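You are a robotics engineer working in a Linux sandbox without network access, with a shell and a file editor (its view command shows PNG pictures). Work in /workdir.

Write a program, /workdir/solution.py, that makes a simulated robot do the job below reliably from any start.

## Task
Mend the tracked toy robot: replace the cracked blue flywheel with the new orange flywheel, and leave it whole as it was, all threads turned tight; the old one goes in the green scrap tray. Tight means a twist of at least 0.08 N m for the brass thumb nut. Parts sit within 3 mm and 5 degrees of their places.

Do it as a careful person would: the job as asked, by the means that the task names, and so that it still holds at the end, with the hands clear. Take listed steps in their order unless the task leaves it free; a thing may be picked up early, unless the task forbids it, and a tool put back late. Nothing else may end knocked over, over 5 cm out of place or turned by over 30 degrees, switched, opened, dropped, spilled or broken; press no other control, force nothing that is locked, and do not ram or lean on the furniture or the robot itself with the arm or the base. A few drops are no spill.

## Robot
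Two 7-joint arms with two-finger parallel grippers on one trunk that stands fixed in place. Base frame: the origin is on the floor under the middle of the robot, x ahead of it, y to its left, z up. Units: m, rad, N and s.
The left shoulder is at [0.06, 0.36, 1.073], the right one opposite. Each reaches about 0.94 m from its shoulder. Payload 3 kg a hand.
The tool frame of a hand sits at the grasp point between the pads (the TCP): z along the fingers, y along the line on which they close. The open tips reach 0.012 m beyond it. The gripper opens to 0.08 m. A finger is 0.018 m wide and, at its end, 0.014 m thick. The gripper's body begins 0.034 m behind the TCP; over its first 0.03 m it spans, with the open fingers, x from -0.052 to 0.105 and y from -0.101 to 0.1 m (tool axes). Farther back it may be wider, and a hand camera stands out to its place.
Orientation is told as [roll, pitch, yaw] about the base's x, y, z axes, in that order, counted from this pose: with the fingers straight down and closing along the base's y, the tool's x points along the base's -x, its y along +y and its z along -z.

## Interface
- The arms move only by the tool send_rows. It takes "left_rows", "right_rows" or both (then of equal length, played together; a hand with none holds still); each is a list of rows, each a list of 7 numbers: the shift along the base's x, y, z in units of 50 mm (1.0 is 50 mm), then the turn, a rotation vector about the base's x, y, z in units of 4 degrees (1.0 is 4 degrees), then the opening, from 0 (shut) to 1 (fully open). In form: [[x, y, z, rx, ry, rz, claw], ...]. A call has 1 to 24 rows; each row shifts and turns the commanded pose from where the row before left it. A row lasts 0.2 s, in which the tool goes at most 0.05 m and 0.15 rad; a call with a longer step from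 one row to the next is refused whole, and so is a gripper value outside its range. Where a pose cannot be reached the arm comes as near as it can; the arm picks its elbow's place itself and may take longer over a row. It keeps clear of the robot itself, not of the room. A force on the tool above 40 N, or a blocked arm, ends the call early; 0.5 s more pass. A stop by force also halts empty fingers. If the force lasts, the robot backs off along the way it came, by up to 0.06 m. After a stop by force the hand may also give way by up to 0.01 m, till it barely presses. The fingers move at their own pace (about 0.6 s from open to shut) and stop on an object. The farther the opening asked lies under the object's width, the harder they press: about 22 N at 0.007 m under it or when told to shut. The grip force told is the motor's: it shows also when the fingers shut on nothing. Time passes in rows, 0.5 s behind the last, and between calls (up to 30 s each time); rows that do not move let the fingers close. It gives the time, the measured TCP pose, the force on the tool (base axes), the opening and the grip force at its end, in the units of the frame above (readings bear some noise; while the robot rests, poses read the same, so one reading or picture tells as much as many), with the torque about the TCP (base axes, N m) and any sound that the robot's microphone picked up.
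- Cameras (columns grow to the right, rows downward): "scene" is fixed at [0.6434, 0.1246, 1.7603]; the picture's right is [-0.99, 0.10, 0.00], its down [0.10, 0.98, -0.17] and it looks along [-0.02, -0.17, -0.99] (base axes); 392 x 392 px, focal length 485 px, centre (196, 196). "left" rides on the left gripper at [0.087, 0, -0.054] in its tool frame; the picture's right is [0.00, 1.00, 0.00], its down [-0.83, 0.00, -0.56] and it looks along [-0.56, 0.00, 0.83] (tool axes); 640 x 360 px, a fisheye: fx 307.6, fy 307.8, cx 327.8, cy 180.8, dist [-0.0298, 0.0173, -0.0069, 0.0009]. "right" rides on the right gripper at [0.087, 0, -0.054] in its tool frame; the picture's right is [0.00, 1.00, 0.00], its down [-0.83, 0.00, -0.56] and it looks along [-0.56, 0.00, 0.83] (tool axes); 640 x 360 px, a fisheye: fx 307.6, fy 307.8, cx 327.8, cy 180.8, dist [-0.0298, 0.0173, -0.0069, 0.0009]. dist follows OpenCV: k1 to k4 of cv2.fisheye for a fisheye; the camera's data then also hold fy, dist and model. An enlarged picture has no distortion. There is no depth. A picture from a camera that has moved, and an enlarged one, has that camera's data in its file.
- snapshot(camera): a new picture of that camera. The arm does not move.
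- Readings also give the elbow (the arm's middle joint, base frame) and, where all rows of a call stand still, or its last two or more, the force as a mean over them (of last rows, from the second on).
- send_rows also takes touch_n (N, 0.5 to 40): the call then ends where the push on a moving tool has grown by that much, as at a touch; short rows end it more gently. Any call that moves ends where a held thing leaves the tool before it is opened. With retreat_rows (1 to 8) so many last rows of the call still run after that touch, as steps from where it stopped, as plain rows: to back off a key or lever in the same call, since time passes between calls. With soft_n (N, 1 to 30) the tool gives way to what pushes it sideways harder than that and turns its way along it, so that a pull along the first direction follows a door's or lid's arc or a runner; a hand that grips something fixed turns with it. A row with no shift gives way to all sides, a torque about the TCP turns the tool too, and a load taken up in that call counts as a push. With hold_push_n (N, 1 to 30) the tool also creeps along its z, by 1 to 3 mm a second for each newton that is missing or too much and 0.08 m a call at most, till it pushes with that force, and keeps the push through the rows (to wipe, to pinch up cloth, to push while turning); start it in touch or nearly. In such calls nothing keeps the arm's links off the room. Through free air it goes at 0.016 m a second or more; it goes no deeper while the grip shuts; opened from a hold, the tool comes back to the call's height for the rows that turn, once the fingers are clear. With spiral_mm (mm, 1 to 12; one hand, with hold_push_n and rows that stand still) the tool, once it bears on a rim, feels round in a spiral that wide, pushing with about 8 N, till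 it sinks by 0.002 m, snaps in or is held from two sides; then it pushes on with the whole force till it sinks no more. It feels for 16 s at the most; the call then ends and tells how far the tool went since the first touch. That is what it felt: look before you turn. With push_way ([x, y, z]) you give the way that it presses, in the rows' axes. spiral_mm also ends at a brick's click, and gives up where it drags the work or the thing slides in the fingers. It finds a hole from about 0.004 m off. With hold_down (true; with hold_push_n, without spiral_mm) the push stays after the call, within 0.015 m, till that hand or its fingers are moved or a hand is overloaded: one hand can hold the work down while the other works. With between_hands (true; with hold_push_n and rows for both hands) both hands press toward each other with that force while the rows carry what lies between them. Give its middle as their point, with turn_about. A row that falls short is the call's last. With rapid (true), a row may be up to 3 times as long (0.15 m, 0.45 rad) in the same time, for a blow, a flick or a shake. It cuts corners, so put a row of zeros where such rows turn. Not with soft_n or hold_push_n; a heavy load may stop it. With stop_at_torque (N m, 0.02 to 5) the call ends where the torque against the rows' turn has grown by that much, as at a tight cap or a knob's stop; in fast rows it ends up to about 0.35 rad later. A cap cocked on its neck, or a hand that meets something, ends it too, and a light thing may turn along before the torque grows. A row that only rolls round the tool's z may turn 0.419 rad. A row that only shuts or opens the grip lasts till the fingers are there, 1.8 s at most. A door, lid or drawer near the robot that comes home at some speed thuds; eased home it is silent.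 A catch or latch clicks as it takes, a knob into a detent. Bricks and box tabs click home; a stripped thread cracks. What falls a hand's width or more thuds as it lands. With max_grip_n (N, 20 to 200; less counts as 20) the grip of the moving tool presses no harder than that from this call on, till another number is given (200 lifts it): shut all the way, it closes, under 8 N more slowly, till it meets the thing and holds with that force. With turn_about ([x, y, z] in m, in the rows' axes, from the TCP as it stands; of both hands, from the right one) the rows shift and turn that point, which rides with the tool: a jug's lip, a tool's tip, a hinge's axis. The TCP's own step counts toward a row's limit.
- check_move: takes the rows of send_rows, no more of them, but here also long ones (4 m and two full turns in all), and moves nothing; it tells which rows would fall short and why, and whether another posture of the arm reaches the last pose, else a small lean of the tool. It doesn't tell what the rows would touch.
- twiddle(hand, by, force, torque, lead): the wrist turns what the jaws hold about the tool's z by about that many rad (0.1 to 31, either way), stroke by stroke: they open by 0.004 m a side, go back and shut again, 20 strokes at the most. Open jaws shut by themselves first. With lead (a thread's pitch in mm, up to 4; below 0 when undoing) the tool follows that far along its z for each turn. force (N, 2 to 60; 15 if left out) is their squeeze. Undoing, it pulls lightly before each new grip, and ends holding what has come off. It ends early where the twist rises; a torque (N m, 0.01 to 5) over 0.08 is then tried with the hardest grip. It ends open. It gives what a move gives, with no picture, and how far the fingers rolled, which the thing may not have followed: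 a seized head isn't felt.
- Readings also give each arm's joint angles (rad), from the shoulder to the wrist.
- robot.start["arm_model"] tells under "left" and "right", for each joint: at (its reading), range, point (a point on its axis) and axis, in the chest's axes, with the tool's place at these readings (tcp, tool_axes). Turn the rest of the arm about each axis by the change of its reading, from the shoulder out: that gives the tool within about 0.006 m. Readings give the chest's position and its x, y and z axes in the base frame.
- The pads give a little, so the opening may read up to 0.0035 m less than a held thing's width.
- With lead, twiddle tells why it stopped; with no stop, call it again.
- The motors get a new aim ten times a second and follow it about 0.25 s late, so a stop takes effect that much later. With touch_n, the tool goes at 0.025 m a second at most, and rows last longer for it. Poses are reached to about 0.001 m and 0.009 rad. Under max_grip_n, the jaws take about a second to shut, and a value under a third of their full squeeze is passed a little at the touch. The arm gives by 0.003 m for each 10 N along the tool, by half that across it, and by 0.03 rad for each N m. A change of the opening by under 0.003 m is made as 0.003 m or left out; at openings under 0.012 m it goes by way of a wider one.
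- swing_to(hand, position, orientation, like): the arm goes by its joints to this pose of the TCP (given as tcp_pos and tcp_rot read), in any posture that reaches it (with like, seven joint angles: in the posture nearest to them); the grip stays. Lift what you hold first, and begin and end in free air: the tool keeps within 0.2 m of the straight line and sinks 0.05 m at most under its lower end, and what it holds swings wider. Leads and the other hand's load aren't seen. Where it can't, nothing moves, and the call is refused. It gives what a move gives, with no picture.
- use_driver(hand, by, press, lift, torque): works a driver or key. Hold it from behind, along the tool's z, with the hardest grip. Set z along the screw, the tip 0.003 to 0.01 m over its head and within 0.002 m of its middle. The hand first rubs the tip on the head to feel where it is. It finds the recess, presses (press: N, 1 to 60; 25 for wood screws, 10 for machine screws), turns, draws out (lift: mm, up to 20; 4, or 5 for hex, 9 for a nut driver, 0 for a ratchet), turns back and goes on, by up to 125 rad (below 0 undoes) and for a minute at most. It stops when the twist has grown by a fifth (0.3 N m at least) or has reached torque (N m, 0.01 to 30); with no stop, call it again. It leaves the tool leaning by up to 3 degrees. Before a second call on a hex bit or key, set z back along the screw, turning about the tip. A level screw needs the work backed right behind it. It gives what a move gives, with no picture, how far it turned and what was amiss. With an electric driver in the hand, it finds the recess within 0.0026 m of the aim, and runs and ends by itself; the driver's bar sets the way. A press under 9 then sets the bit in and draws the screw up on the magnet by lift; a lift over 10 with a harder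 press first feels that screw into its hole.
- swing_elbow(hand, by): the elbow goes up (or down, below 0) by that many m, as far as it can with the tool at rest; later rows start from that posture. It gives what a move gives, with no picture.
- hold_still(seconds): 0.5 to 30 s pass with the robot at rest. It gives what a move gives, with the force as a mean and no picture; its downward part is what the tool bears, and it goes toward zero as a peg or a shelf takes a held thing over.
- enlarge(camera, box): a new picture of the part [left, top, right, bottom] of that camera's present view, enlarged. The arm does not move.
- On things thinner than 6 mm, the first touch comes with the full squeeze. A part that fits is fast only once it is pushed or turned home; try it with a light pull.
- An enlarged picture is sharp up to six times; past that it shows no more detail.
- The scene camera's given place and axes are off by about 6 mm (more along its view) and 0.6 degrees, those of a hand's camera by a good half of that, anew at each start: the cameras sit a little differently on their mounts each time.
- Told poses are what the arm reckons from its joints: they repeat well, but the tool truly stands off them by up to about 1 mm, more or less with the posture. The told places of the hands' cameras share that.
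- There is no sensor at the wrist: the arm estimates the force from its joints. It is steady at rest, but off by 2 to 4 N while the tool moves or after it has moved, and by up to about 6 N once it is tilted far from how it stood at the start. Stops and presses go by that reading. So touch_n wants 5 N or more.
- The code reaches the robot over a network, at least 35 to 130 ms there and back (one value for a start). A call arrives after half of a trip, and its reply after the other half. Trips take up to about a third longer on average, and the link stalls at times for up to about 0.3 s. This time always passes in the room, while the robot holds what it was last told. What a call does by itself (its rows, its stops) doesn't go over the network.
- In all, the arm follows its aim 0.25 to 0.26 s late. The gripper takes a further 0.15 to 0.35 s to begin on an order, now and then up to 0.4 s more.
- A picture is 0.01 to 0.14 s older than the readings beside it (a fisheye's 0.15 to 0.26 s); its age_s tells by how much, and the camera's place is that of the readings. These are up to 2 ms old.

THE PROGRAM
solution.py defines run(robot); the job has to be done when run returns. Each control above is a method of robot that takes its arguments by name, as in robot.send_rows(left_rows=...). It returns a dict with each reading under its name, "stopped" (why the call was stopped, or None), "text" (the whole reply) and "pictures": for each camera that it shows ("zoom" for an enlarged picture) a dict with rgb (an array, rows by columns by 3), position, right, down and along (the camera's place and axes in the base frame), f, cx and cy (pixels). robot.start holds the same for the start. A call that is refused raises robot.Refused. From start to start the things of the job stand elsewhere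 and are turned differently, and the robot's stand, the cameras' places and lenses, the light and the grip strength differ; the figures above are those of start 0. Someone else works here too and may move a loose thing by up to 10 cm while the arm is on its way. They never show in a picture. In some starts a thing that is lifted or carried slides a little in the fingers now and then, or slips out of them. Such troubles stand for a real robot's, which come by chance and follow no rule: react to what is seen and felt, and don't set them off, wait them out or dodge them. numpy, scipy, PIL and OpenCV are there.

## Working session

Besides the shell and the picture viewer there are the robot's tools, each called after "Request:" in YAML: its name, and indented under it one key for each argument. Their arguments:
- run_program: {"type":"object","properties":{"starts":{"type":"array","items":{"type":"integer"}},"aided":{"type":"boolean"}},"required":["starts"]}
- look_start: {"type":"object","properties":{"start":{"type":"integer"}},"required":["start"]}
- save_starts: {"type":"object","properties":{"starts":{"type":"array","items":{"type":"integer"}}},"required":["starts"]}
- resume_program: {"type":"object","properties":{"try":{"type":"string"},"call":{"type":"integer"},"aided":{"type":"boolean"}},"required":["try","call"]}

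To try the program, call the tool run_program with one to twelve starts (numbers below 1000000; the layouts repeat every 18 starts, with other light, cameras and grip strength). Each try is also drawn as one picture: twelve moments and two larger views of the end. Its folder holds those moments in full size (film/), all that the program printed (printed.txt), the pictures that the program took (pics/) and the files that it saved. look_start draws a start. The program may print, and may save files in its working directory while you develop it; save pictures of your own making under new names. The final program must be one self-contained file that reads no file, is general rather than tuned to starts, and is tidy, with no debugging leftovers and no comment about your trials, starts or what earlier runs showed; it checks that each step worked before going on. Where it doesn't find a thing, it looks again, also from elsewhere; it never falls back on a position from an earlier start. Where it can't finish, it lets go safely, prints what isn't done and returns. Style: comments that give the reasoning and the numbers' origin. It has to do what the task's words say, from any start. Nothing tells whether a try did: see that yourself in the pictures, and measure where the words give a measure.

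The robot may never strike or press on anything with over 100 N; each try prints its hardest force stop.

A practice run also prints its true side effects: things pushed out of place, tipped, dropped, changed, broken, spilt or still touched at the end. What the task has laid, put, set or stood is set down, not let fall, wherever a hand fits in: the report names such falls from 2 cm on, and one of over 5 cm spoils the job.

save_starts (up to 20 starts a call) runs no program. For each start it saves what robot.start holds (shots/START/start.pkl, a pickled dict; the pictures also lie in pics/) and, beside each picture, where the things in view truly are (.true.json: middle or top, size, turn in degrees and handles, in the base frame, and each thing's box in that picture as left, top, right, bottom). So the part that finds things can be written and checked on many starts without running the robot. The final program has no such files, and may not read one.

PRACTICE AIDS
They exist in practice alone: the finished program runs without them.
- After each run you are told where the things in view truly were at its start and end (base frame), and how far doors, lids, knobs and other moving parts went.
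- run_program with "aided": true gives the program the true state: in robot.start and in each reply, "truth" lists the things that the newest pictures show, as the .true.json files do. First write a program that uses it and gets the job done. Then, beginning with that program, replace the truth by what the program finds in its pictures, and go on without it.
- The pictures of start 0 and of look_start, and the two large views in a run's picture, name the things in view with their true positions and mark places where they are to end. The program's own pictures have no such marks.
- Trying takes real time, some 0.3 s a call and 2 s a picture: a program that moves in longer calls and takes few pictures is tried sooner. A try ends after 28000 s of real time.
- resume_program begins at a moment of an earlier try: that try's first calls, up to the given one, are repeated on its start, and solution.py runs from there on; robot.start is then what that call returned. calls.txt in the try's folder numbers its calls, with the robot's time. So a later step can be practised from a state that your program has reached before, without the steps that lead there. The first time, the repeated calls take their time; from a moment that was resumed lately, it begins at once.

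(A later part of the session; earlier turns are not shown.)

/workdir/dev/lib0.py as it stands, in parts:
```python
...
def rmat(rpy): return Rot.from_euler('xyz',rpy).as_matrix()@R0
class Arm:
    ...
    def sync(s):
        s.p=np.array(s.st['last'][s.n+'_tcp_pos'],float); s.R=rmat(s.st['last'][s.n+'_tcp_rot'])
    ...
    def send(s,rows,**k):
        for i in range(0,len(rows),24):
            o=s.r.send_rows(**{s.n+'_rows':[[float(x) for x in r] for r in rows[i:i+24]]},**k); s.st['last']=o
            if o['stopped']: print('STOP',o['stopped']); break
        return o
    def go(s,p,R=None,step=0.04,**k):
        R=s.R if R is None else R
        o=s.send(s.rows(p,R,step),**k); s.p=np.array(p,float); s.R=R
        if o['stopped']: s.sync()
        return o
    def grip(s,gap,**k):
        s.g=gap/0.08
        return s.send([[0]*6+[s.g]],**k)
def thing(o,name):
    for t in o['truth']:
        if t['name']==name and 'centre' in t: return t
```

```bash
cd /workdir; ls -R runs/002_start1 | head -60; cat runs/002_start1/calls.txt; cat runs/002_start1/pics/*zoom*.json | head
```

```text
runs/002_start1:
calls.txt
film
film.png
pics
printed.txt
solution.py

runs/002_start1/film:
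00_0s.png
01_0s.png
02_0s.png
03_7s.png
04_7s.png
05_7s.png
06_7s.png
07_7s.png
08_7s.png
09_10s.png
10_10s.png
11_10s.png

runs/002_start1/pics:
000_left.json
000_left.png
000_right.json
000_right.png
000_scene.json
000_scene.png
002_left.json
002_left.png
003_zoom.json
003_zoom.png
005_zoom.json
005_zoom.png
008_zoom.json
008_zoom.png
011_zoom.json
011_zoom.png
1 2.2 s send_rows
2 2.2 s snapshot
3 2.3 s enlarge
4 4.0 s send_rows
5 4.1 s enlarge
6 7.0 s send_rows
7 7.1 s enlarge
8 9.1 s send_rows
9 10.1 s send_rows
10 10.1 s enlarge
{"position": [0.5254, 0.0175, 0.9965], "right": [0.0016, 1.0, 0.0011], "down": [0.8272, -0.0019, 0.562], "along": [0.562, 0.0, -0.8272], "f": 914.7, "cx": 319.0, "cy": 322.5, "age_s": 0.241}{"position": [0.5516, 0.081, 0.9766], "right": [0.7186, 0.6954, 0.0025], "down": [0.5751, -0.5963, 0.5601], "along": [0.3909, -0.401, -0.8284], "f": 712.0, "cx": 319.2, "cy": 263.2, "age_s": 0.258}{"position": [0.5519, -0.0429, 0.9773], "right": [-0.7171, 0.697, -0.0021], "down": [0.5761, 0.5944, 0.561], "along": [0.3922, 0.401, -0.8278], "f": 712.0, "cx": 319.2, "cy": 263.2, "age_s": 0.262}{"position": [0.6221, 0.2182, 0.9196], "right": [0.0031, 1.0, -0.0008], "down": [0.8289, -0.0022, 0.5594], "along": [0.5594, -0.0024, -0.8289], "f": 914.7, "cx": 319.0, "cy": 322.5, "age_s": 0.233}
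```

View /workdir/runs/002_start1/film.png

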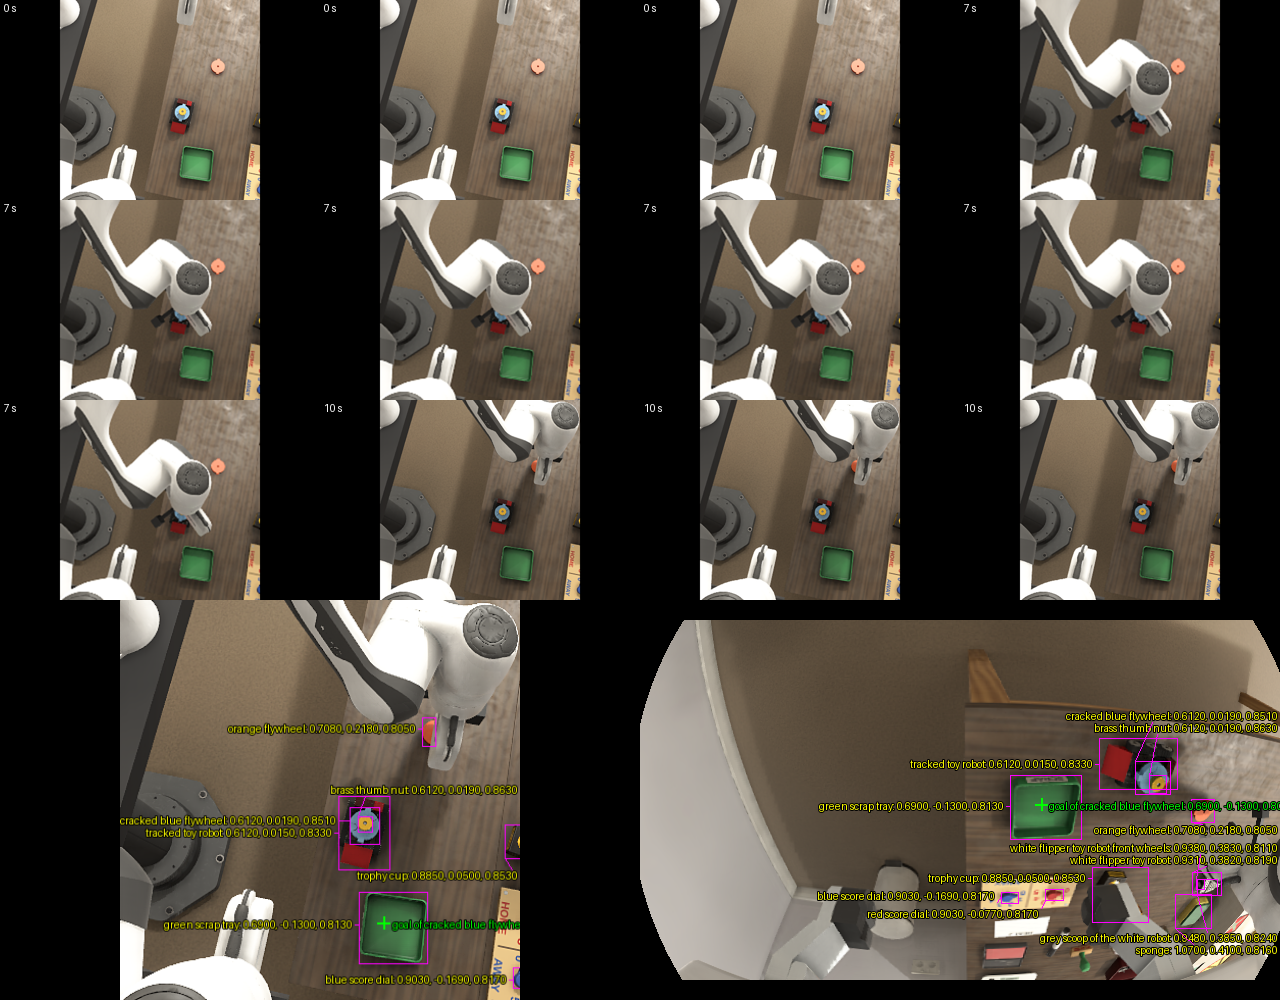

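```bash
cd /workdir; cat > dev/tile.py <<'E'
import sys,cv2,numpy as np
out=sys.argv[1]; cols=int(sys.argv[2]); W=int(sys.argv[3]); fs=sys.argv[4:]
ims=[]
for f in fs:
    im=cv2.imread(f); h,w=im.shape[:2]; s=W/w
    im=cv2.resize(im,None,fx=s,fy=s,interpolation=cv2.INTER_AREA if s<1 else cv2.INTER_CUBIC)
    cv2.putText(im,'/'.join(f.split('/')[-3::2]),(3,14),0,0.45,(0,255,255),1)
    ims.append(im)
H=max(i.shape[0] for i in ims)
ims=[np.pad(i,((0,H-i.shape[0]),(0,W-i.shape[1]),(0,0))) for i in ims]
while len(ims)%cols: ims.append(np.zeros_like(ims[0]))
cv2.imwrite(out,np.vstack([np.hstack(ims[i:i+cols]) for i in range(0,len(ims),cols)]))
E
python3 dev/tile.py dev/t.png 2 640 runs/002_start1/pics/*zoom.png
```

```text
(no output)
```

View /workdir/dev/t.png

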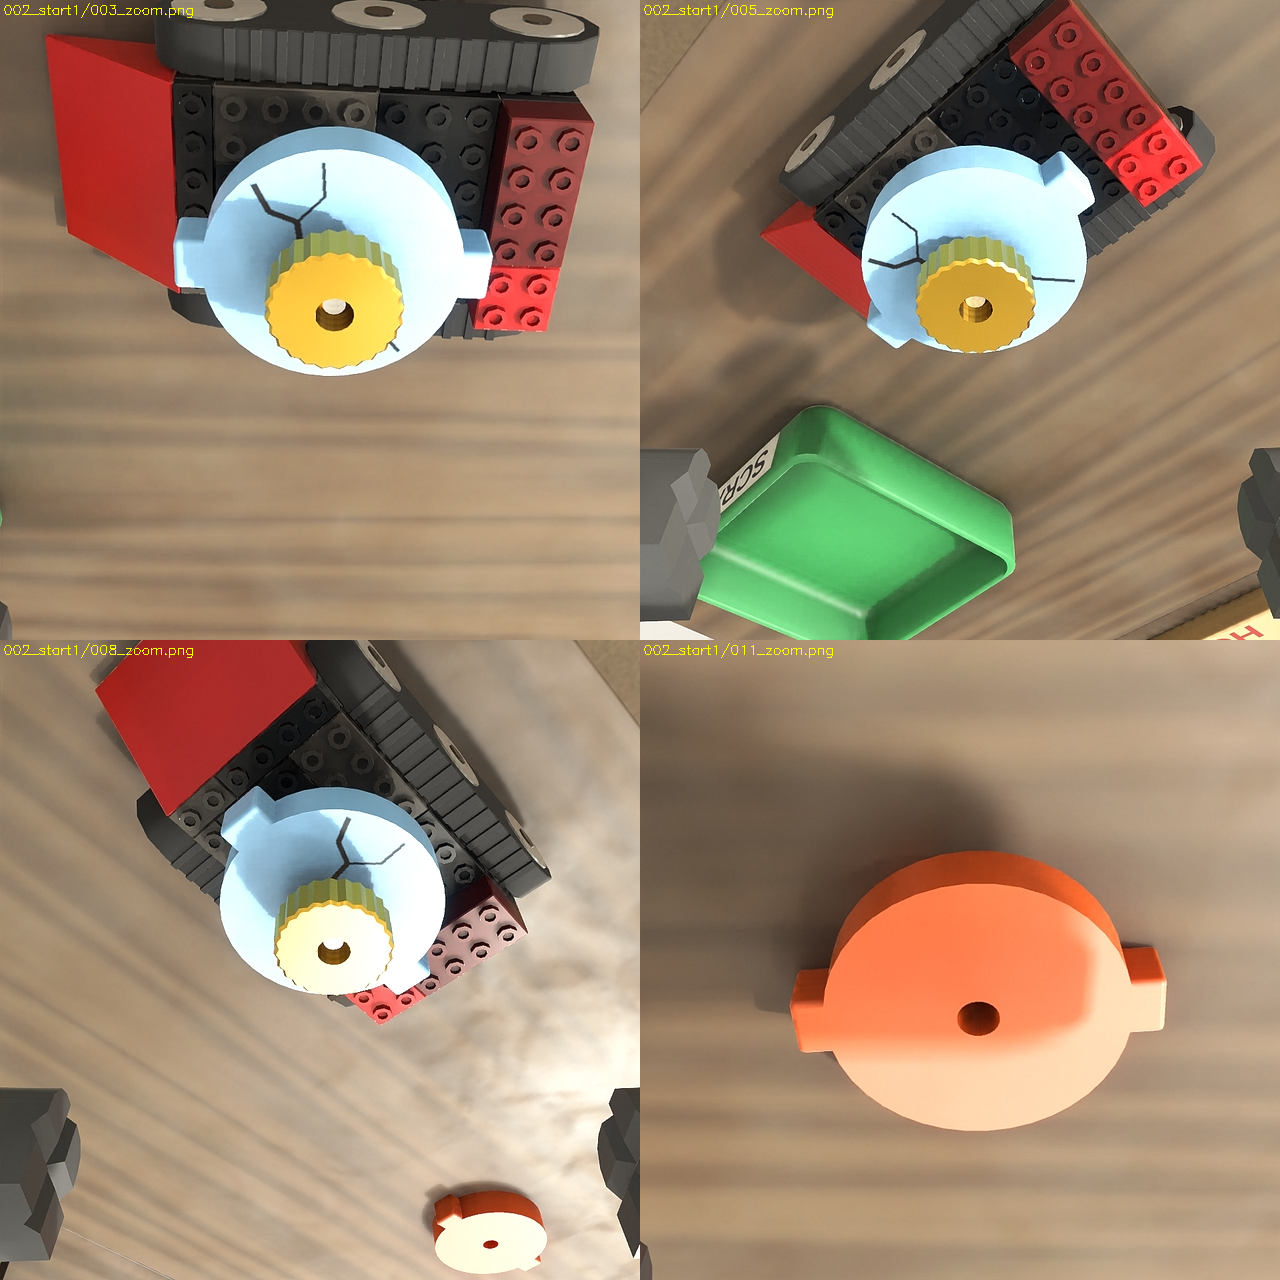

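View /workdir/runs/002_start1/pics/002_left.png

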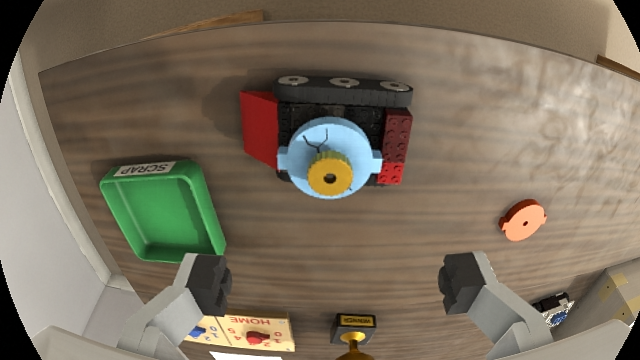

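Request:
run_program:
  starts: [1]
  aided: true

```text
start 1: the program ran to its end; ended at 30 s after 11 calls; force stops 0; side effects: none; picture: runs/003_start1/film.png
truly, at the start (base frame, m): tracked toy robot middle [0.612, 0.015, 0.833], turned -93.0 degrees; orange flywheel middle [0.708, 0.218, 0.805], turned -86.0 degrees; brass thumb nut middle [0.612, 0.019, 0.863], turned -93.0 degrees; cracked blue flywheel middle [0.612, 0.019, 0.851], turned -93.0 degrees; green scrap tray top [0.69, -0.13, 0.804], turned -87.0 degrees; green scrap tray middle [0.69, -0.13, 0.813], turned -87.0 degrees
truly, at the end (base frame, m): tracked toy robot middle [0.614, 0.024, 0.833], turned 44.0 degrees; orange flywheel middle [0.708, 0.218, 0.805], turned -86.0 degrees; brass thumb nut middle [0.611, 0.021, 0.863], turned 65.0 degrees; cracked blue flywheel middle [0.611, 0.02, 0.851], turned 49.0 degrees; green scrap tray top [0.69, -0.13, 0.804], turned -87.0 degrees; green scrap tray middle [0.69, -0.13, 0.813], turned -87.0 degrees; trophy cup middle [0.885, 0.05, 0.853], turned -100.0 degrees; red score dial middle [0.903, -0.077, 0.817], turned to 0.0 degrees (shut 0.0, open 200.0); blue score dial middle [0.903, -0.169, 0.817], turned to 0.0 degrees (shut 0.0, open 200.0)
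truly, parts that move: blue score dial turns from 0 (shut) to 200 (open) degrees: 0 at the start, 0 to 0 on the way, 0 at the end; red score dial turns from 0 (shut) to 200 (open) degrees: 0 at the start, 0 to 0 on the way, 0 at the end
 [0.6121, 0.0188, 0.8704]
    left_tcp_rot: [0.002, 0.002, 0.0]
    left_force: [1.2, -0.9, 1.9]
    left_moment: [-0.02, 0.27, 0.04]
    left_finger_gap: 0.04
    left_grasp_force: 0.0
    left_joint angles: [0.363, 0.565, 0.208, 1.822, -0.159, 0.771, 0.653]
    left joints allow a turn about the tool's z of: [4.712, -2.094]
   T tracked toy robot [0.612, 0.015, 0.833] -93.0 0
   T brass thumb nut [0.612, 0.019, 0.863] -93.0 0
   T cracked blue flywheel [0.612, 0.019, 0.851] -93.0 0
== tw 29.9 None
    time_s: 29.9
    left_tcp_pos: [0.6103, 0.0196, 0.8714]
    left_tcp_rot: [0.0, 0.002, 0.907]
    left_force: [-0.1, -2.8, 0.2]
    left_mean force: [-0.17, -2.74, -0.26]
    left_moment: [0.19, 0.07, -0.1]
    left_finger_gap: 0.0369
    left_grasp_force: 0.1
    left_joint angles: [0.771, 0.56, -0.237, 1.831, 0.183, 0.77, 1.346]
    fingers rolled: -3.002
    strokes: 3
   T tracked toy robot [0.614, 0.024, 0.833] 44.0 0
   T brass thumb nut [0.611, 0.021, 0.863] 65.0 0
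   T cracked blue flywheel [0.611, 0.02, 0.851] 49.0 0
dict_keys(['stopped', 'text', 'taken', 'truth', 'pictures'])
[{'name': 'tracked toy robot', 'centre': [0.614, 0.024, 0.833], 'size': [0.115, 0.069, 0.067], 'yaw': 44.0, 'tilt': 0, 'foot_top_z': [0.8, 0.867]}, {'name': 'orange flywheel', 'centre': [0.708, 0.218, 0.805], 'size': [0.058, 0.048, 0.01], 'yaw': -86.0, 'tilt': 0, 'foot_top_z': [0.8, 0.81]}, {'name': 'brass thumb nut', 'centre': [0.611, 0.021, 0.863], 'size': [0.024, 0.024, 0.014], 'yaw': 65.0, 'tilt': 0, 'foot_top_z': [0.856, 0.87]}, {'name': 'cracked blue flywheel', 'centre': [0.611, 0.02, 0.851], 'size': [0.058, 0.048, 0.01], 'yaw': 49.0, 'tilt': 0, 'foot_top_z': [0.846, 0.856]}, {'name': 'green scrap tray', 'top': [0.69, -0.13, 0.804], 'size': [0.094, 0.094], 'yaw': -87.0}, {'name': 'green scrap tray', 'centre': [0.69, -0.13, 0.813], 'size': [0.1, 0.1, 0.026], 'yaw': -87.0, 'tilt': 0, 'foot_top_z': [0.8, 0.826]}, {'name': 'trophy cup', 'centre': [0.885, 0.05, 0.853], 'size': [0.103, 0.062, 0.105], 'yaw': -100.0, 'tilt': 0, 'foot_top_z': [0.8, 0.905]}, {'name': 'red score dial', 'centre': [0.903, -0.077, 0.817], 'handles': [[0.903, -0.08, 0.818]], 'moves': 'turns', 'axis': [0.0, 0.0, -1.0], 'pivot': [0.903, -0.08, 0.812], 'now': 0.0, 'shut_open': [0.0, 200.0]}, {'name': 'blue score dial', 'centre': [0.903, -0.169, 0.817], 'handles': [[0.903, -0.171, 0.818]], 'moves': 'turns', 'axis': [0.0, 0.0, -1.0], 'pivot': [0.903, -0.171, 0.812], 'now': 0.0, 'shut_open': [0.0, 200.0]}]
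```

```bash
cd /workdir; ls runs/003_start1/pics; head -30 runs/003_start1/printed.txt; python3 dev/tile.py dev/t.png 2 640 runs/003_start1/pics/00[1-9]*.png runs/003_start1/pics/01*.png
```

```text
000_left.json
000_left.png
000_right.json
000_right.png
000_scene.json
000_scene.png
005_right.json
005_right.png
008_right.json
008_right.png
009_zoom.json
009_zoom.png
012_right.json
012_right.png
013_zoom.json
013_zoom.png
time_s: 4.7
left_tcp_pos: [0.5727, 0.2384, 1.1554]
left_tcp_rot: [0.0, 0.0, 0.0]
left_force: [0.0, -1.3, 0.4]
left_moment: [0.05, 0.17, -0.14]
left_finger_gap: 0.0799
left_grasp_force: 0.1
left_joint angles: [0.12, -0.11, 0.108, 1.977, 0.012, 1.272, 0.223]
left_elbow: [0.1059, 0.346, 1.396]
right_tcp_pos: [0.6117, -0.2308, 0.9501]
right_tcp_rot: [-0.004, -0.749, 1.576]
right_force: [0.5, -2.3, 0.5]
right_moment: [0.0, -0.14, 0.07]
right_finger_gap: 0.0799
right_grasp_force: 0.1
right_joint angles: [-0.112, 0.25, 0.171, 2.147, 0.923, 0.949, -2.159]
right_elbow: [0.217, -0.3629, 1.359]
right joints allow a turn about the tool's z of: [4.189, -1.396]
chest position: [0.0001, -0.0, 1.0728]
chest axes: [[1.0, 0.0, 0.0], [0.0, 1.0, -0.0001], [0.0, 0.0001, 1.0]]
== down 9.6 None
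    time_s: 9.6
    left_tcp_pos: [0.6121, 0.0188, 0.8704]
    left_tcp_rot: [0.002, 0.002, 0.0]
    left_force: [1.2, -0.9, 1.9]
    left_moment: [-0.02, 0.27, 0.04]
    left_finger_gap: 0.04
    left_grasp_force: 0.0
    left_joint angles: [0.363, 0.565, 0.208, 1.822, -0.159, 0.771, 0.653]
    left joints allow a turn about the tool's z of: [4.712, -2.094]
```

View /workdir/dev/t.png

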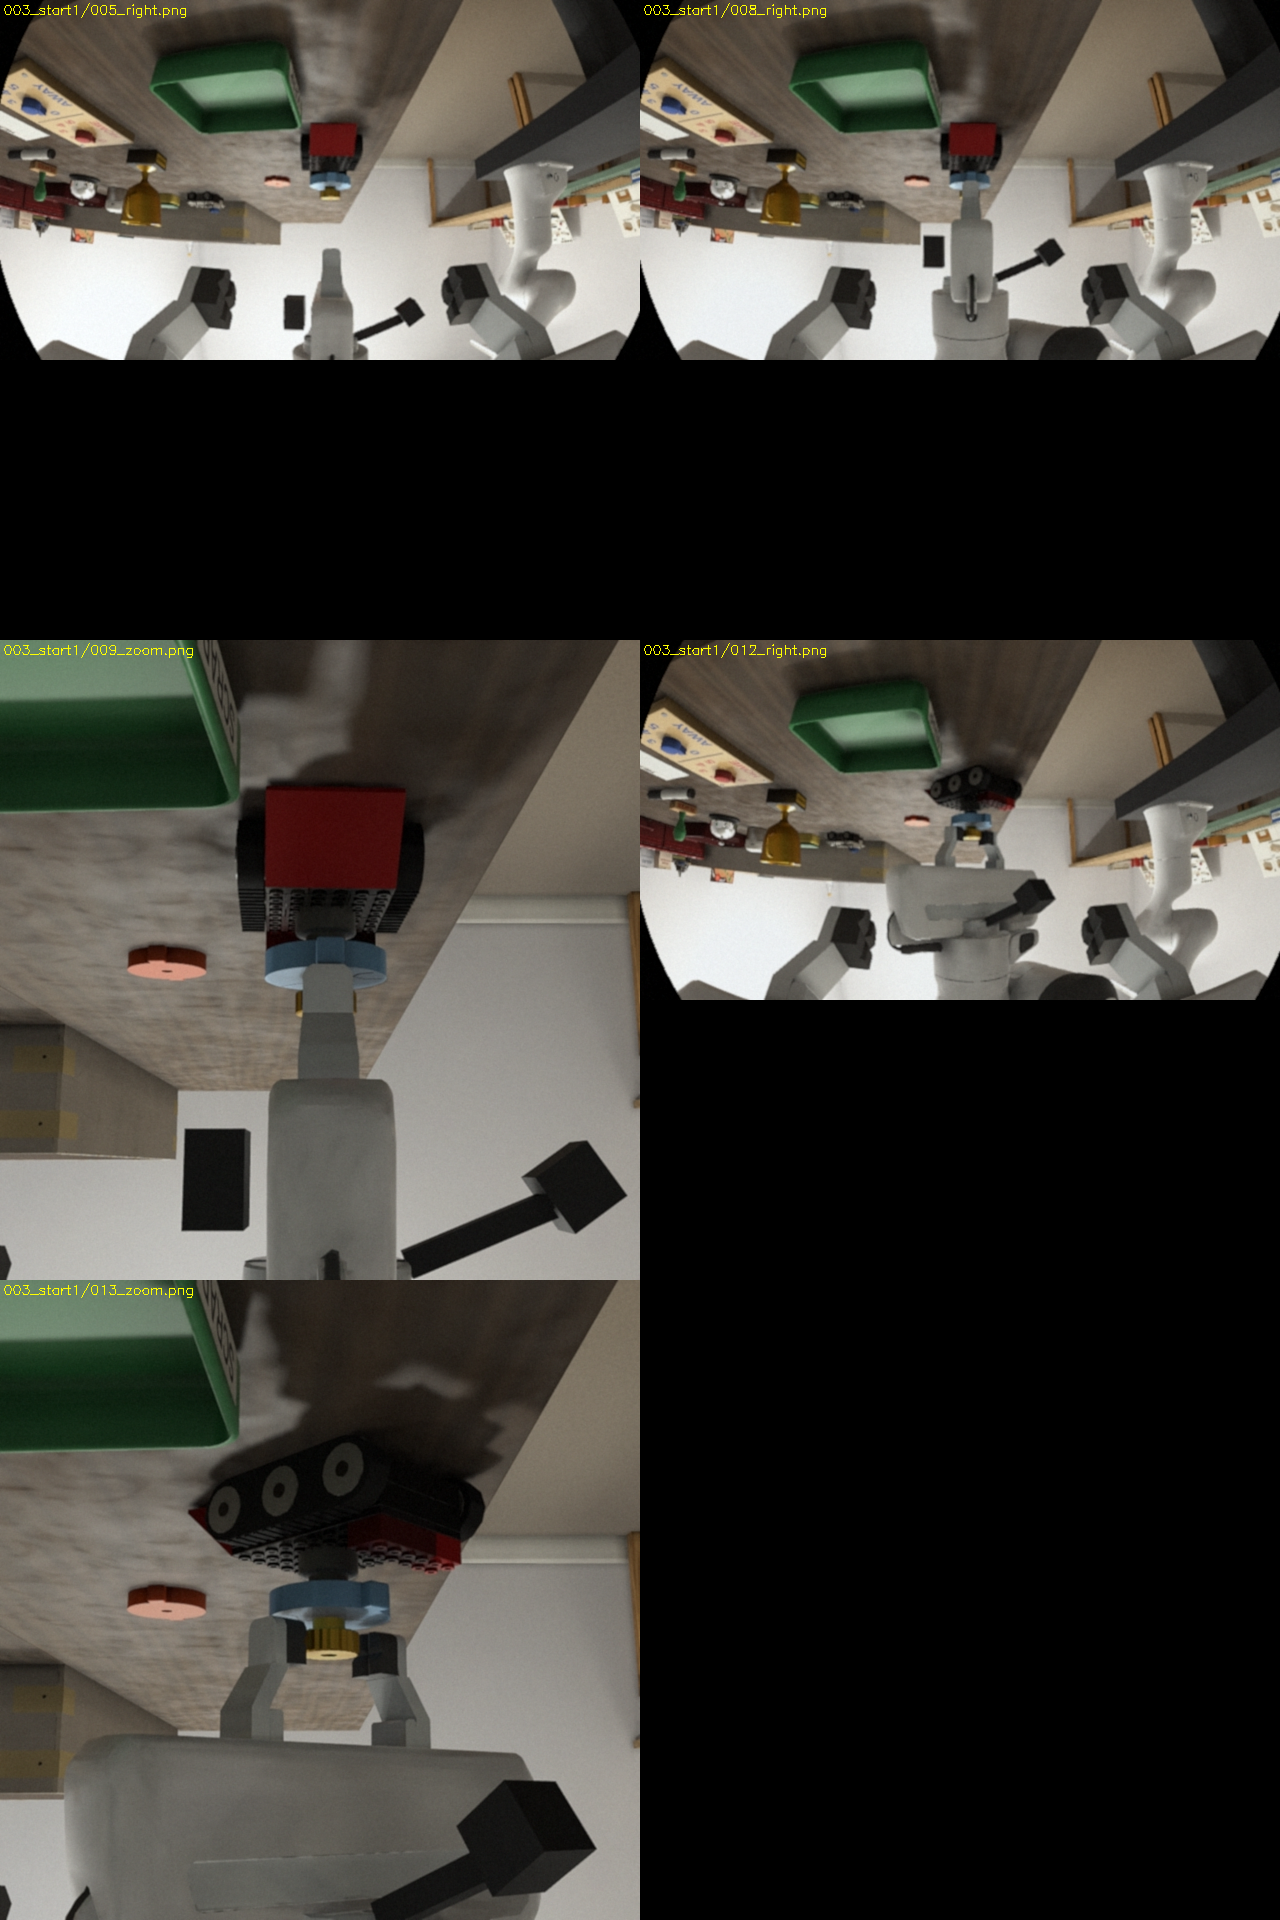

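```bash
cd /workdir; cat >> dev/lib0.py <<'E'
def show(o,tag,h='left',names=('tracked toy robot','brass thumb nut','cracked blue flywheel')):
    s=f"== {tag} t={o['time_s']} p={o[h+'_tcp_pos']} r={o[h+'_tcp_rot']} F={o[h+'_force']} M={o[h+'_moment']} gap={o[h+'_finger_gap']} gf={o[h+'_grasp_force']} stop={o['stopped']}"
    ex={k:v for k,v in o.items() if k not in('text','truth','pictures','stopped','time_s') and not k.startswith(('left_','right_','chest','left joints','right joints'))}
    print(s,ex if ex else '')
    ts=[]
    for n in names:
        t=thing(o,n) if 'truth' in o else None
        if t: ts.append(f"{n.split()[-1]} {t['centre']} {t['yaw']} {t['tilt']}")
    print('      ',' | '.join(ts))
E
cat dev/lib0.py > solution.py; cat >> solution.py <<'E'
def run(robot):
    st={'last':robot.start}
    L=Arm(robot,'left',st); Rr=Arm(robot,'right',st)
    nut=np.array(thing(robot.start,'brass thumb nut')['centre'])
    Rr.go([nut[0],nut[1]-0.27,0.98],rmat([0,0,np.pi/2])) 
    o=Rr.go([nut[0],nut[1]-0.25,0.95],Rot.from_rotvec([0.75,0,0]).as_matrix()@rmat([0,0,np.pi/2]))
    o=L.go(nut+[0,0,0.08],rmat([0,0,-0.8]))
    o=L.grip(0.036)
    o=L.go([nut[0],nut[1],0.872],step=0.015); show(o,'down')
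    for k in range(3):
        o=L.grip(0.0,max_grip_n=50); show(o,'shut')
        o=L.send([[0]*6+[0]]*3,hold_push_n=12); show(o,'push')
        for j in range(4):
            o=L.send([[0,0,0,0,0,2.0,0]]*3,hold_push_n=12); show(o,'turn')
        L.sync()
        o=L.grip(0.036); show(o,'open')
        o=L.go([nut[0],nut[1],0.872],rmat([0,0,-0.8])); show(o,'back')
        robot.enlarge(camera='right',box=[273,130,383,240])
E
```

```text
(no output)
```

Request:
run_program:
  starts: [1]
  aided: true

```text
start 1: the program ran to its end; ended at 46 s after 32 calls; force stops 0; side effects: flywheel old is still touched; picture: runs/004_start1/film.png
truly, at the start (base frame, m): tracked toy robot middle [0.612, 0.015, 0.833], turned -93.0 degrees; orange flywheel middle [0.708, 0.218, 0.805], turned -86.0 degrees; brass thumb nut middle [0.612, 0.019, 0.863], turned -93.0 degrees; cracked blue flywheel middle [0.612, 0.019, 0.851], turned -93.0 degrees; green scrap tray top [0.69, -0.13, 0.804], turned -87.0 degrees; green scrap tray middle [0.69, -0.13, 0.813], turned -87.0 degrees
truly, at the end (base frame, m): tracked toy robot middle [0.615, 0.016, 0.833], turned -88.0 degrees; orange flywheel middle [0.708, 0.218, 0.805], turned -86.0 degrees; brass thumb nut middle [0.614, 0.02, 0.864], turned -169.0 degrees; cracked blue flywheel middle [0.614, 0.02, 0.851], turned 168.0 degrees; green scrap tray top [0.69, -0.13, 0.804], turned -87.0 degrees; green scrap tray middle [0.69, -0.13, 0.813], turned -87.0 degrees; trophy cup middle [0.885, 0.05, 0.853], turned -100.0 degrees; red score dial middle [0.903, -0.077, 0.817], turned to 0.0 degrees (shut 0.0, open 200.0); blue score dial middle [0.903, -0.169, 0.817], turned to 0.0 degrees (shut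 0.0, open 200.0)
truly, parts that move: blue score dial turns from 0 (shut) to 200 (open) degrees: 0 at the start, 0 to 0 on the way, 0 at the end; red score dial turns from 0 (shut) to 200 (open) degrees: 0 at the start, 0 to 0 on the way, 0 at the end
.873] F=[-0.1, 1.7, 6.9] M=[-0.2, 0.12, -0.11] gap=0.0358 gf=0.0 stop=None 
       robot [0.614, 0.014, 0.833] -89.0 0 | nut [0.614, 0.019, 0.864] 97.0 0 | flywheel [0.614, 0.019, 0.851] -86.0 0
== back t=34.4 p=[0.6121, 0.0205, 0.8683] r=[0.005, -0.005, -0.8] F=[2.8, -1.5, 5.8] M=[-0.09, 0.35, 0.05] gap=0.0356 gf=0.0 stop=None 
       robot [0.614, 0.014, 0.833] -89.0 0 | nut [0.614, 0.019, 0.864] 97.0 0 | flywheel [0.613, 0.019, 0.851] 178.0 0
== shut t=35.6 p=[0.6122, 0.0208, 0.8683] r=[0.011, -0.002, -0.8] F=[2.6, -2.4, 6.3] M=[0.0, 0.17, 0.07] gap=0.023 gf=26.9 stop=None 
       robot [0.614, 0.015, 0.833] -89.0 0 | nut [0.614, 0.019, 0.864] 97.0 0 | flywheel [0.614, 0.02, 0.851] 177.0 1
== push t=36.7 p=[0.6122, 0.0208, 0.8683] r=[0.011, -0.004, -0.8] F=[0.3, -1.7, 11.9] M=[0.02, 0.22, 0.07] gap=0.023 gf=26.8 stop=None 
       robot [0.614, 0.015, 0.833] -89.0 0 | nut [0.614, 0.019, 0.864] 97.0 0 | flywheel [0.614, 0.02, 0.851] 177.0 1
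== turn t=37.9 p=[0.6116, 0.02, 0.8682] r=[0.002, -0.004, -0.38] F=[0.4, -1.6, 12.1] M=[-0.01, 0.13, 0.0] gap=0.023 gf=26.7 stop=None 
       robot [0.614, 0.015, 0.833] -89.0 0 | nut [0.614, 0.019, 0.864] 121.0 0 | flywheel [0.614, 0.019, 0.851] -159.0 0
== turn t=39.0 p=[0.6113, 0.0191, 0.8683] r=[0.0, -0.005, 0.04] F=[-1.7, -2.3, 12.5] M=[0.01, 0.08, -0.07] gap=0.0229 gf=27.9 stop=None 
       robot [0.614, 0.015, 0.833] -89.0 0 | nut [0.614, 0.019, 0.864] 144.0 0 | flywheel [0.614, 0.019, 0.851] -136.0 0
== turn t=40.2 p=[0.6118, 0.0181, 0.868] r=[0.0, -0.005, 0.457] F=[-0.7, -3.8, 13.0] M=[-0.07, 0.29, -0.09] gap=0.0229 gf=27.5 stop=None 
       robot [0.614, 0.015, 0.833] -89.0 0 | nut [0.614, 0.019, 0.864] 168.0 0 | flywheel [0.614, 0.019, 0.851] -118.0 0
== turn t=41.3 p=[0.6128, 0.0182, 0.8683] r=[-0.003, -0.002, 0.873] F=[4.6, -7.6, 10.8] M=[0.19, 0.2, -0.11] gap=0.0229 gf=27.1 stop=None 
       robot [0.615, 0.016, 0.834] -88.0 0 | nut [0.615, 0.02, 0.864] -169.0 0 | flywheel [0.614, 0.02, 0.851] -96.0 0
== open t=42.9 p=[0.6127, 0.0182, 0.8684] r=[-0.002, -0.002, 0.873] F=[0.0, -2.1, 1.2] M=[0.16, 0.19, -0.02] gap=0.0358 gf=0.0 stop=None 
       robot [0.615, 0.016, 0.833] -88.0 0 | nut [0.614, 0.02, 0.864] -169.0 0 | flywheel [0.615, 0.02, 0.851] -96.0 0
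== back t=46.0 p=[0.6111, 0.0223, 0.8683] r=[0.01, -0.002, -0.799] F=[2.0, 0.0, 5.4] M=[-0.03, 0.17, -0.03] gap=0.0358 gf=0.0 stop=None 
       robot [0.615, 0.016, 0.833] -88.0 0 | nut [0.614, 0.02, 0.864] -169.0 0 | flywheel [0.614, 0.02, 0.851] 168.0 1
```

```bash
cd /workdir; cat $(ls -d runs/* | tail -1)/printed.txt
```

```text
== down t=11.3 p=[0.6117, 0.0196, 0.8709] r=[0.002, -0.002, -0.801] F=[1.3, -2.4, 1.4] M=[0.21, 0.16, -0.02] gap=0.0358 gf=0.0 stop=None 
       robot [0.612, 0.015, 0.833] -93.0 0 | nut [0.612, 0.019, 0.863] -93.0 0 | flywheel [0.612, 0.019, 0.851] -93.0 0
== shut t=12.6 p=[0.6122, 0.0194, 0.8712] r=[0.002, -0.002, -0.801] F=[2.7, -1.5, 1.1] M=[0.19, 0.16, -0.05] gap=0.0227 gf=27.4 stop=None 
       robot [0.612, 0.015, 0.834] -93.0 0 | nut [0.613, 0.019, 0.863] -93.0 0 | flywheel [0.613, 0.019, 0.851] -93.0 0
== push t=13.8 p=[0.6122, 0.0194, 0.8711] r=[0.002, -0.005, -0.803] F=[-2.6, 1.6, 12.7] M=[0.19, 0.19, -0.07] gap=0.0227 gf=27.0 stop=None 
       robot [0.612, 0.015, 0.833] -93.0 0 | nut [0.613, 0.019, 0.863] -93.0 0 | flywheel [0.613, 0.019, 0.851] -93.0 0
== turn t=14.9 p=[0.6123, 0.0182, 0.8706] r=[0.0, -0.005, -0.385] F=[-1.9, -0.7, 11.3] M=[0.24, 0.39, -0.02] gap=0.0227 gf=27.2 stop=None 
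       robot [0.613, 0.014, 0.833] -90.0 0 | nut [0.613, 0.018, 0.863] -70.0 0 | flywheel [0.613, 0.018, 0.851] -89.0 0
== turn t=16.1 p=[0.6123, 0.0182, 0.8707] r=[-0.004, -0.007, 0.037] F=[-1.4, 0.5, 11.1] M=[0.19, 0.15, 0.05] gap=0.0227 gf=27.0 stop=None 
       robot [0.613, 0.014, 0.833] -90.0 0 | nut [0.613, 0.018, 0.863] -45.0 0 | flywheel [0.613, 0.018, 0.851] -89.0 0
== turn t=17.2 p=[0.6123, 0.0182, 0.8707] r=[-0.005, -0.005, 0.455] F=[-2.0, 0.5, 10.8] M=[0.07, 0.25, 0.03] gap=0.0227 gf=27.3 stop=None 
       robot [0.613, 0.014, 0.833] -90.0 0 | nut [0.613, 0.018, 0.863] -21.0 0 | flywheel [0.613, 0.018, 0.851] -89.0 0
== turn t=18.4 p=[0.6124, 0.0182, 0.8708] r=[-0.006, 0.004, 0.874] F=[-1.2, 1.3, 12.9] M=[0.01, 0.3, 0.0] gap=0.0227 gf=26.8 stop=None 
       robot [0.613, 0.014, 0.833] -90.0 0 | nut [0.613, 0.018, 0.864] 3.0 0 | flywheel [0.613, 0.018, 0.851] -89.0 0
== open t=19.9 p=[0.6122, 0.0181, 0.8707] r=[-0.006, 0.002, 0.874] F=[2.0, -0.5, 2.0] M=[0.03, 0.29, -0.04] gap=0.0356 gf=0.1 stop=None 
       robot [0.613, 0.014, 0.833] -90.0 0 | nut [0.613, 0.018, 0.864] 3.0 0 | flywheel [0.613, 0.018, 0.851] -89.0 0
== back t=22.9 p=[0.6124, 0.0191, 0.8683] r=[0.007, -0.011, -0.803] F=[0.5, -2.5, 6.9] M=[0.0, 0.15, -0.03] gap=0.0358 gf=0.4 stop=None 
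       robot [0.613, 0.014, 0.833] -90.0 0 | nut [0.613, 0.018, 0.864] 3.0 0 | flywheel [0.613, 0.019, 0.851] 179.0 1
== shut t=24.1 p=[0.6125, 0.0193, 0.8683] r=[0.003, -0.005, -0.797] F=[-0.4, -1.9, 7.2] M=[-0.01, 0.19, -0.11] gap=0.0229 gf=27.6 stop=None 
       robot [0.613, 0.014, 0.833] -89.0 0 | nut [0.613, 0.019, 0.864] 2.0 0 | flywheel [0.613, 0.019, 0.851] 178.0 0
== push t=25.2 p=[0.6125, 0.0193, 0.8683] r=[0.003, -0.007, -0.798] F=[-2.0, -1.0, 13.1] M=[0.02, 0.27, -0.09] gap=0.0229 gf=27.2 stop=None 
       robot [0.613, 0.014, 0.833] -89.0 0 | nut [0.613, 0.019, 0.864] 2.0 0 | flywheel [0.613, 0.019, 0.851] 178.0 0
== turn t=26.4 p=[0.6123, 0.019, 0.8683] r=[0.003, -0.01, -0.382] F=[-2.5, 0.2, 11.5] M=[0.04, 0.22, -0.02] gap=0.0229 gf=26.8 stop=None 
       robot [0.613, 0.014, 0.833] -89.0 0 | nut [0.613, 0.019, 0.864] 26.0 0 | flywheel [0.613, 0.019, 0.851] -158.0 0
== turn t=27.6 p=[0.6123, 0.0187, 0.8683] r=[0.003, -0.009, 0.033] F=[-1.6, -0.4, 13.2] M=[-0.02, 0.2, -0.18] gap=0.0229 gf=26.7 stop=None 
       robot [0.613, 0.014, 0.833] -89.0 0 | nut [0.613, 0.019, 0.864] 49.0 0 | flywheel [0.613, 0.019, 0.851] -134.0 0
== turn t=28.7 p=[0.6122, 0.0184, 0.8684] r=[0.0, -0.007, 0.452] F=[-0.2, -2.2, 13.3] M=[-0.07, 0.55, -0.07] gap=0.0229 gf=27.0 stop=None 
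       robot [0.613, 0.014, 0.833] -89.0 0 | nut [0.613, 0.019, 0.864] 73.0 0 | flywheel [0.613, 0.019, 0.851] -110.0 0
== turn t=29.9 p=[0.6126, 0.0182, 0.8683] r=[0.0, -0.005, 0.873] F=[-1.0, -2.6, 11.9] M=[-0.26, 0.21, 0.0] gap=0.0229 gf=27.4 stop=None 
       robot [0.614, 0.015, 0.833] -89.0 0 | nut [0.613, 0.019, 0.864] 97.0 0 | flywheel [0.613, 0.019, 0.851] -86.0 0
== open t=31.4 p=[0.6125, 0.0184, 0.8684] r=[0.0, -0.005, 0.873] F=[-0.1, 1.7, 6.9] M=[-0.2, 0.12, -0.11] gap=0.0358 gf=0.0 stop=None 
       robot [0.614, 0.014, 0.833] -89.0 0 | nut [0.614, 0.019, 0.864] 97.0 0 | flywheel [0.614, 0.019, 0.851] -86.0 0
== back t=34.4 p=[0.6121, 0.0205, 0.8683] r=[0.005, -0.005, -0.8] F=[2.8, -1.5, 5.8] M=[-0.09, 0.35, 0.05] gap=0.0356 gf=0.0 stop=None 
       robot [0.614, 0.014, 0.833] -89.0 0 | nut [0.614, 0.019, 0.864] 97.0 0 | flywheel [0.613, 0.019, 0.851] 178.0 0
== shut t=35.6 p=[0.6122, 0.0208, 0.8683] r=[0.011, -0.002, -0.8] F=[2.6, -2.4, 6.3] M=[0.0, 0.17, 0.07] gap=0.023 gf=26.9 stop=None 
       robot [0.614, 0.015, 0.833] -89.0 0 | nut [0.614, 0.019, 0.864] 97.0 0 | flywheel [0.614, 0.02, 0.851] 177.0 1
== push t=36.7 p=[0.6122, 0.0208, 0.8683] r=[0.011, -0.004, -0.8] F=[0.3, -1.7, 11.9] M=[0.02, 0.22, 0.07] gap=0.023 gf=26.8 stop=None 
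       robot [0.614, 0.015, 0.833] -89.0 0 | nut [0.614, 0.019, 0.864] 97.0 0 | flywheel [0.614, 0.02, 0.851] 177.0 1
== turn t=37.9 p=[0.6116, 0.02, 0.8682] r=[0.002, -0.004, -0.38] F=[0.4, -1.6, 12.1] M=[-0.01, 0.13, 0.0] gap=0.023 gf=26.7 stop=None 
       robot [0.614, 0.015, 0.833] -89.0 0 | nut [0.614, 0.019, 0.864] 121.0 0 | flywheel [0.614, 0.019, 0.851] -159.0 0
== turn t=39.0 p=[0.6113, 0.0191, 0.8683] r=[0.0, -0.005, 0.04] F=[-1.7, -2.3, 12.5] M=[0.01, 0.08, -0.07] gap=0.0229 gf=27.9 stop=None 
       robot [0.614, 0.015, 0.833] -89.0 0 | nut [0.614, 0.019, 0.864] 144.0 0 | flywheel [0.614, 0.019, 0.851] -136.0 0
== turn t=40.2 p=[0.6118, 0.0181, 0.868] r=[0.0, -0.005, 0.457] F=[-0.7, -3.8, 13.0] M=[-0.07, 0.29, -0.09] gap=0.0229 gf=27.5 stop=None 
       robot [0.614, 0.015, 0.833] -89.0 0 | nut [0.614, 0.019, 0.864] 168.0 0 | flywheel [0.614, 0.019, 0.851] -118.0 0
== turn t=41.3 p=[0.6128, 0.0182, 0.8683] r=[-0.003, -0.002, 0.873] F=[4.6, -7.6, 10.8] M=[0.19, 0.2, -0.11] gap=0.0229 gf=27.1 stop=None 
       robot [0.615, 0.016, 0.834] -88.0 0 | nut [0.615, 0.02, 0.864] -169.0 0 | flywheel [0.614, 0.02, 0.851] -96.0 0
== open t=42.9 p=[0.6127, 0.0182, 0.8684] r=[-0.002, -0.002, 0.873] F=[0.0, -2.1, 1.2] M=[0.16, 0.19, -0.02] gap=0.0358 gf=0.0 stop=None 
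       robot [0.615, 0.016, 0.833] -88.0 0 | nut [0.614, 0.02, 0.864] -169.0 0 | flywheel [0.615, 0.02, 0.851] -96.0 0
== back t=46.0 p=[0.6111, 0.0223, 0.8683] r=[0.01, -0.002, -0.799] F=[2.0, 0.0, 5.4] M=[-0.03, 0.17, -0.03] gap=0.0358 gf=0.0 stop=None 
       robot [0.615, 0.016, 0.833] -88.0 0 | nut [0.614, 0.02, 0.864] -169.0 0 | flywheel [0.614, 0.02, 0.851] 168.0 1
```

```bash
cd /workdir; cat >> dev/lib0.py <<'E'
def goto(A,p,R=None,step=0.04,n=2,**k):
    R=A.R if R is None else R
    for i in range(n):
        A.sync()
        if i and np.linalg.norm(A.p-p)<0.0003 and np.linalg.norm(Rot.from_matrix(R@A.R.T).as_rotvec())<0.004: break
        o=A.go(p,R,step,**k)
    return A.st['last']
E
cat dev/lib0.py > solution.py; cat >> solution.py <<'E'
def run(robot):
    st={'last':robot.start}
    L=Arm(robot,'left',st); Rr=Arm(robot,'right',st)
    nut=np.array(thing(robot.start,'brass thumb nut')['centre'])
    Rr.go([nut[0],nut[1]-0.27,0.98],rmat([0,0,np.pi/2])) 
    o=Rr.go([nut[0],nut[1]-0.25,0.95],Rot.from_rotvec([0.75,0,0]).as_matrix()@rmat([0,0,np.pi/2]))
    o=L.go(nut+[0,0,0.08],rmat([0,0,-0.8]))
    o=L.grip(0.036)
    o=goto(L,np.array([nut[0],nut[1],0.872]),step=0.015); show(o,'down')
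    o=L.grip(0.0,max_grip_n=50); show(o,'shut')
    o=L.send([[0]*6+[0]]*3+[[0,0,0,0,0,2.0,0]]*12,hold_push_n=12); show(o,'push')
    o=L.send([[0,0,0.06,0,0,0,0]]); show(o,'unload')
    o=L.grip(0.036); show(o,'open')
    nut=np.array(thing(o,'brass thumb nut')['centre'])
    o=goto(L,np.array([nut[0],nut[1],0.873]),rmat([0,0,0])); show(o,'back')
    for k in range(7):
        o=robot.twiddle(hand='left',by=-12.0,lead=-1.0); st['last']=o; show(o,'tw'); print(o['text'].split('\n')[-4:])
        robot.enlarge(camera='right',box=[273,130,383,240])
        if o['left_finger_gap']<0.026: break
E
```

```text
(no output)
```

Request:
run_program:
  starts: [1]
  aided: true

```text
start 1: the program ran to its end; ended at 69 s after 14 calls; force stops 0; side effects: flywheel nut is still touched; picture: runs/005_start1/film.png
truly, at the start (base frame, m): tracked toy robot middle [0.612, 0.015, 0.833], turned -93.0 degrees; orange flywheel middle [0.708, 0.218, 0.805], turned -86.0 degrees; brass thumb nut middle [0.612, 0.019, 0.863], turned -93.0 degrees; cracked blue flywheel middle [0.612, 0.019, 0.851], turned -93.0 degrees; green scrap tray top [0.69, -0.13, 0.804], turned -87.0 degrees; green scrap tray middle [0.69, -0.13, 0.813], turned -87.0 degrees
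truly, at the end (base frame, m): tracked toy robot middle [0.613, 0.016, 0.838], turned -44.0 degrees; orange flywheel middle [0.708, 0.218, 0.805], turned -86.0 degrees; brass thumb nut middle [0.609, 0.019, 0.869], turned -76.0 degrees; cracked blue flywheel middle [0.609, 0.019, 0.855], turned -44.0 degrees; green scrap tray top [0.69, -0.13, 0.804], turned -87.0 degrees; green scrap tray middle [0.69, -0.13, 0.813], turned -87.0 degrees; trophy cup middle [0.885, 0.05, 0.853], turned -100.0 degrees; red score dial middle [0.903, -0.077, 0.817], turned to 0.0 degrees (shut 0.0, open 200.0); blue score dial middle [0.903, -0.169, 0.817], turned to 0.0 degrees (shut 0.0, open 200.0)
truly, parts that move: blue score dial turns from 0 (shut) to 200 (open) degrees: 0 at the start, 0 to 0 on the way, 0 at the end; red score dial turns from 0 (shut) to 200 (open) degrees: 0 at the start, 0 to 0 on the way, 0 at the end
== down t=12.0 p=[0.6116, 0.0193, 0.8717] r=[-0.005, 0.003, -0.794] F=[1.6, -1.6, 1.5] M=[0.02, 0.16, 0.03] gap=0.0358 gf=0.1 stop=None 
       robot [0.612, 0.015, 0.833] -93.0 0 | nut [0.612, 0.019, 0.863] -93.0 0 | flywheel [0.612, 0.019, 0.851] -93.0 0
== shut t=13.2 p=[0.6122, 0.0192, 0.872] r=[-0.005, 0.004, -0.796] F=[1.8, -0.7, 1.6] M=[-0.09, 0.32, -0.01] gap=0.0227 gf=27.0 stop=None 
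       robot [0.612, 0.015, 0.833] -93.0 0 | nut [0.612, 0.019, 0.863] -93.0 0 | flywheel [0.612, 0.019, 0.851] -93.0 0
== push t=16.7 p=[0.6124, 0.0191, 0.8716] r=[-0.007, 0.002, 0.875] F=[-3.3, 2.5, 11.3] M=[0.0, 0.34, -0.02] gap=0.0227 gf=26.9 stop=None 
       robot [0.612, 0.014, 0.833] -93.0 0 | nut [0.612, 0.019, 0.864] 4.0 0 | flywheel [0.612, 0.019, 0.851] -93.0 0
== unload t=17.5 p=[0.6123, 0.0191, 0.8716] r=[-0.007, 0.002, 0.875] F=[-1.8, 1.6, 6.9] M=[0.0, 0.3, 0.01] gap=0.0227 gf=26.8 stop=None 
       robot [0.612, 0.014, 0.833] -93.0 0 | nut [0.612, 0.019, 0.864] 4.0 0 | flywheel [0.612, 0.019, 0.851] -93.0 0
== open t=19.0 p=[0.6123, 0.0191, 0.8716] r=[-0.007, 0.002, 0.875] F=[1.3, -1.4, 1.2] M=[0.02, 0.26, 0.0] gap=0.0356 gf=0.1 stop=None 
       robot [0.612, 0.014, 0.833] -93.0 0 | nut [0.612, 0.019, 0.864] 4.0 0 | flywheel [0.612, 0.019, 0.851] -93.0 0
== back t=21.7 p=[0.612, 0.0183, 0.8731] r=[-0.004, -0.002, 0.002] F=[0.9, -1.8, 0.3] M=[0.01, 0.15, -0.13] gap=0.0356 gf=0.2 stop=None 
       robot [0.612, 0.014, 0.833] -93.0 0 | nut [0.612, 0.019, 0.864] 4.0 0 | flywheel [0.612, 0.019, 0.851] -93.0 0
== tw t=69.3 p=[0.6091, 0.02, 0.8782] r=[-0.004, 0.0, 1.758] F=[0.1, -2.4, -2.8] M=[0.07, 0.12, -0.06] gap=0.0234 gf=16.3 stop=it has come off its thread and is still held {'fingers rolled': -11.17, 'strokes': 5}
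       robot [0.613, 0.016, 0.838] -44.0 0 | nut [0.609, 0.019, 0.869] -76.0 0 | flywheel [0.609, 0.019, 0.855] -44.0 0
['chest axes: [[1.0, 0.0, -0.0001], [0.0, 1.0, 0.0], [0.0001, 0.0, 1.0]]', 'fingers rolled: -11.17', 'strokes: 5', 'stopped: it has come off its thread and is still held']
```

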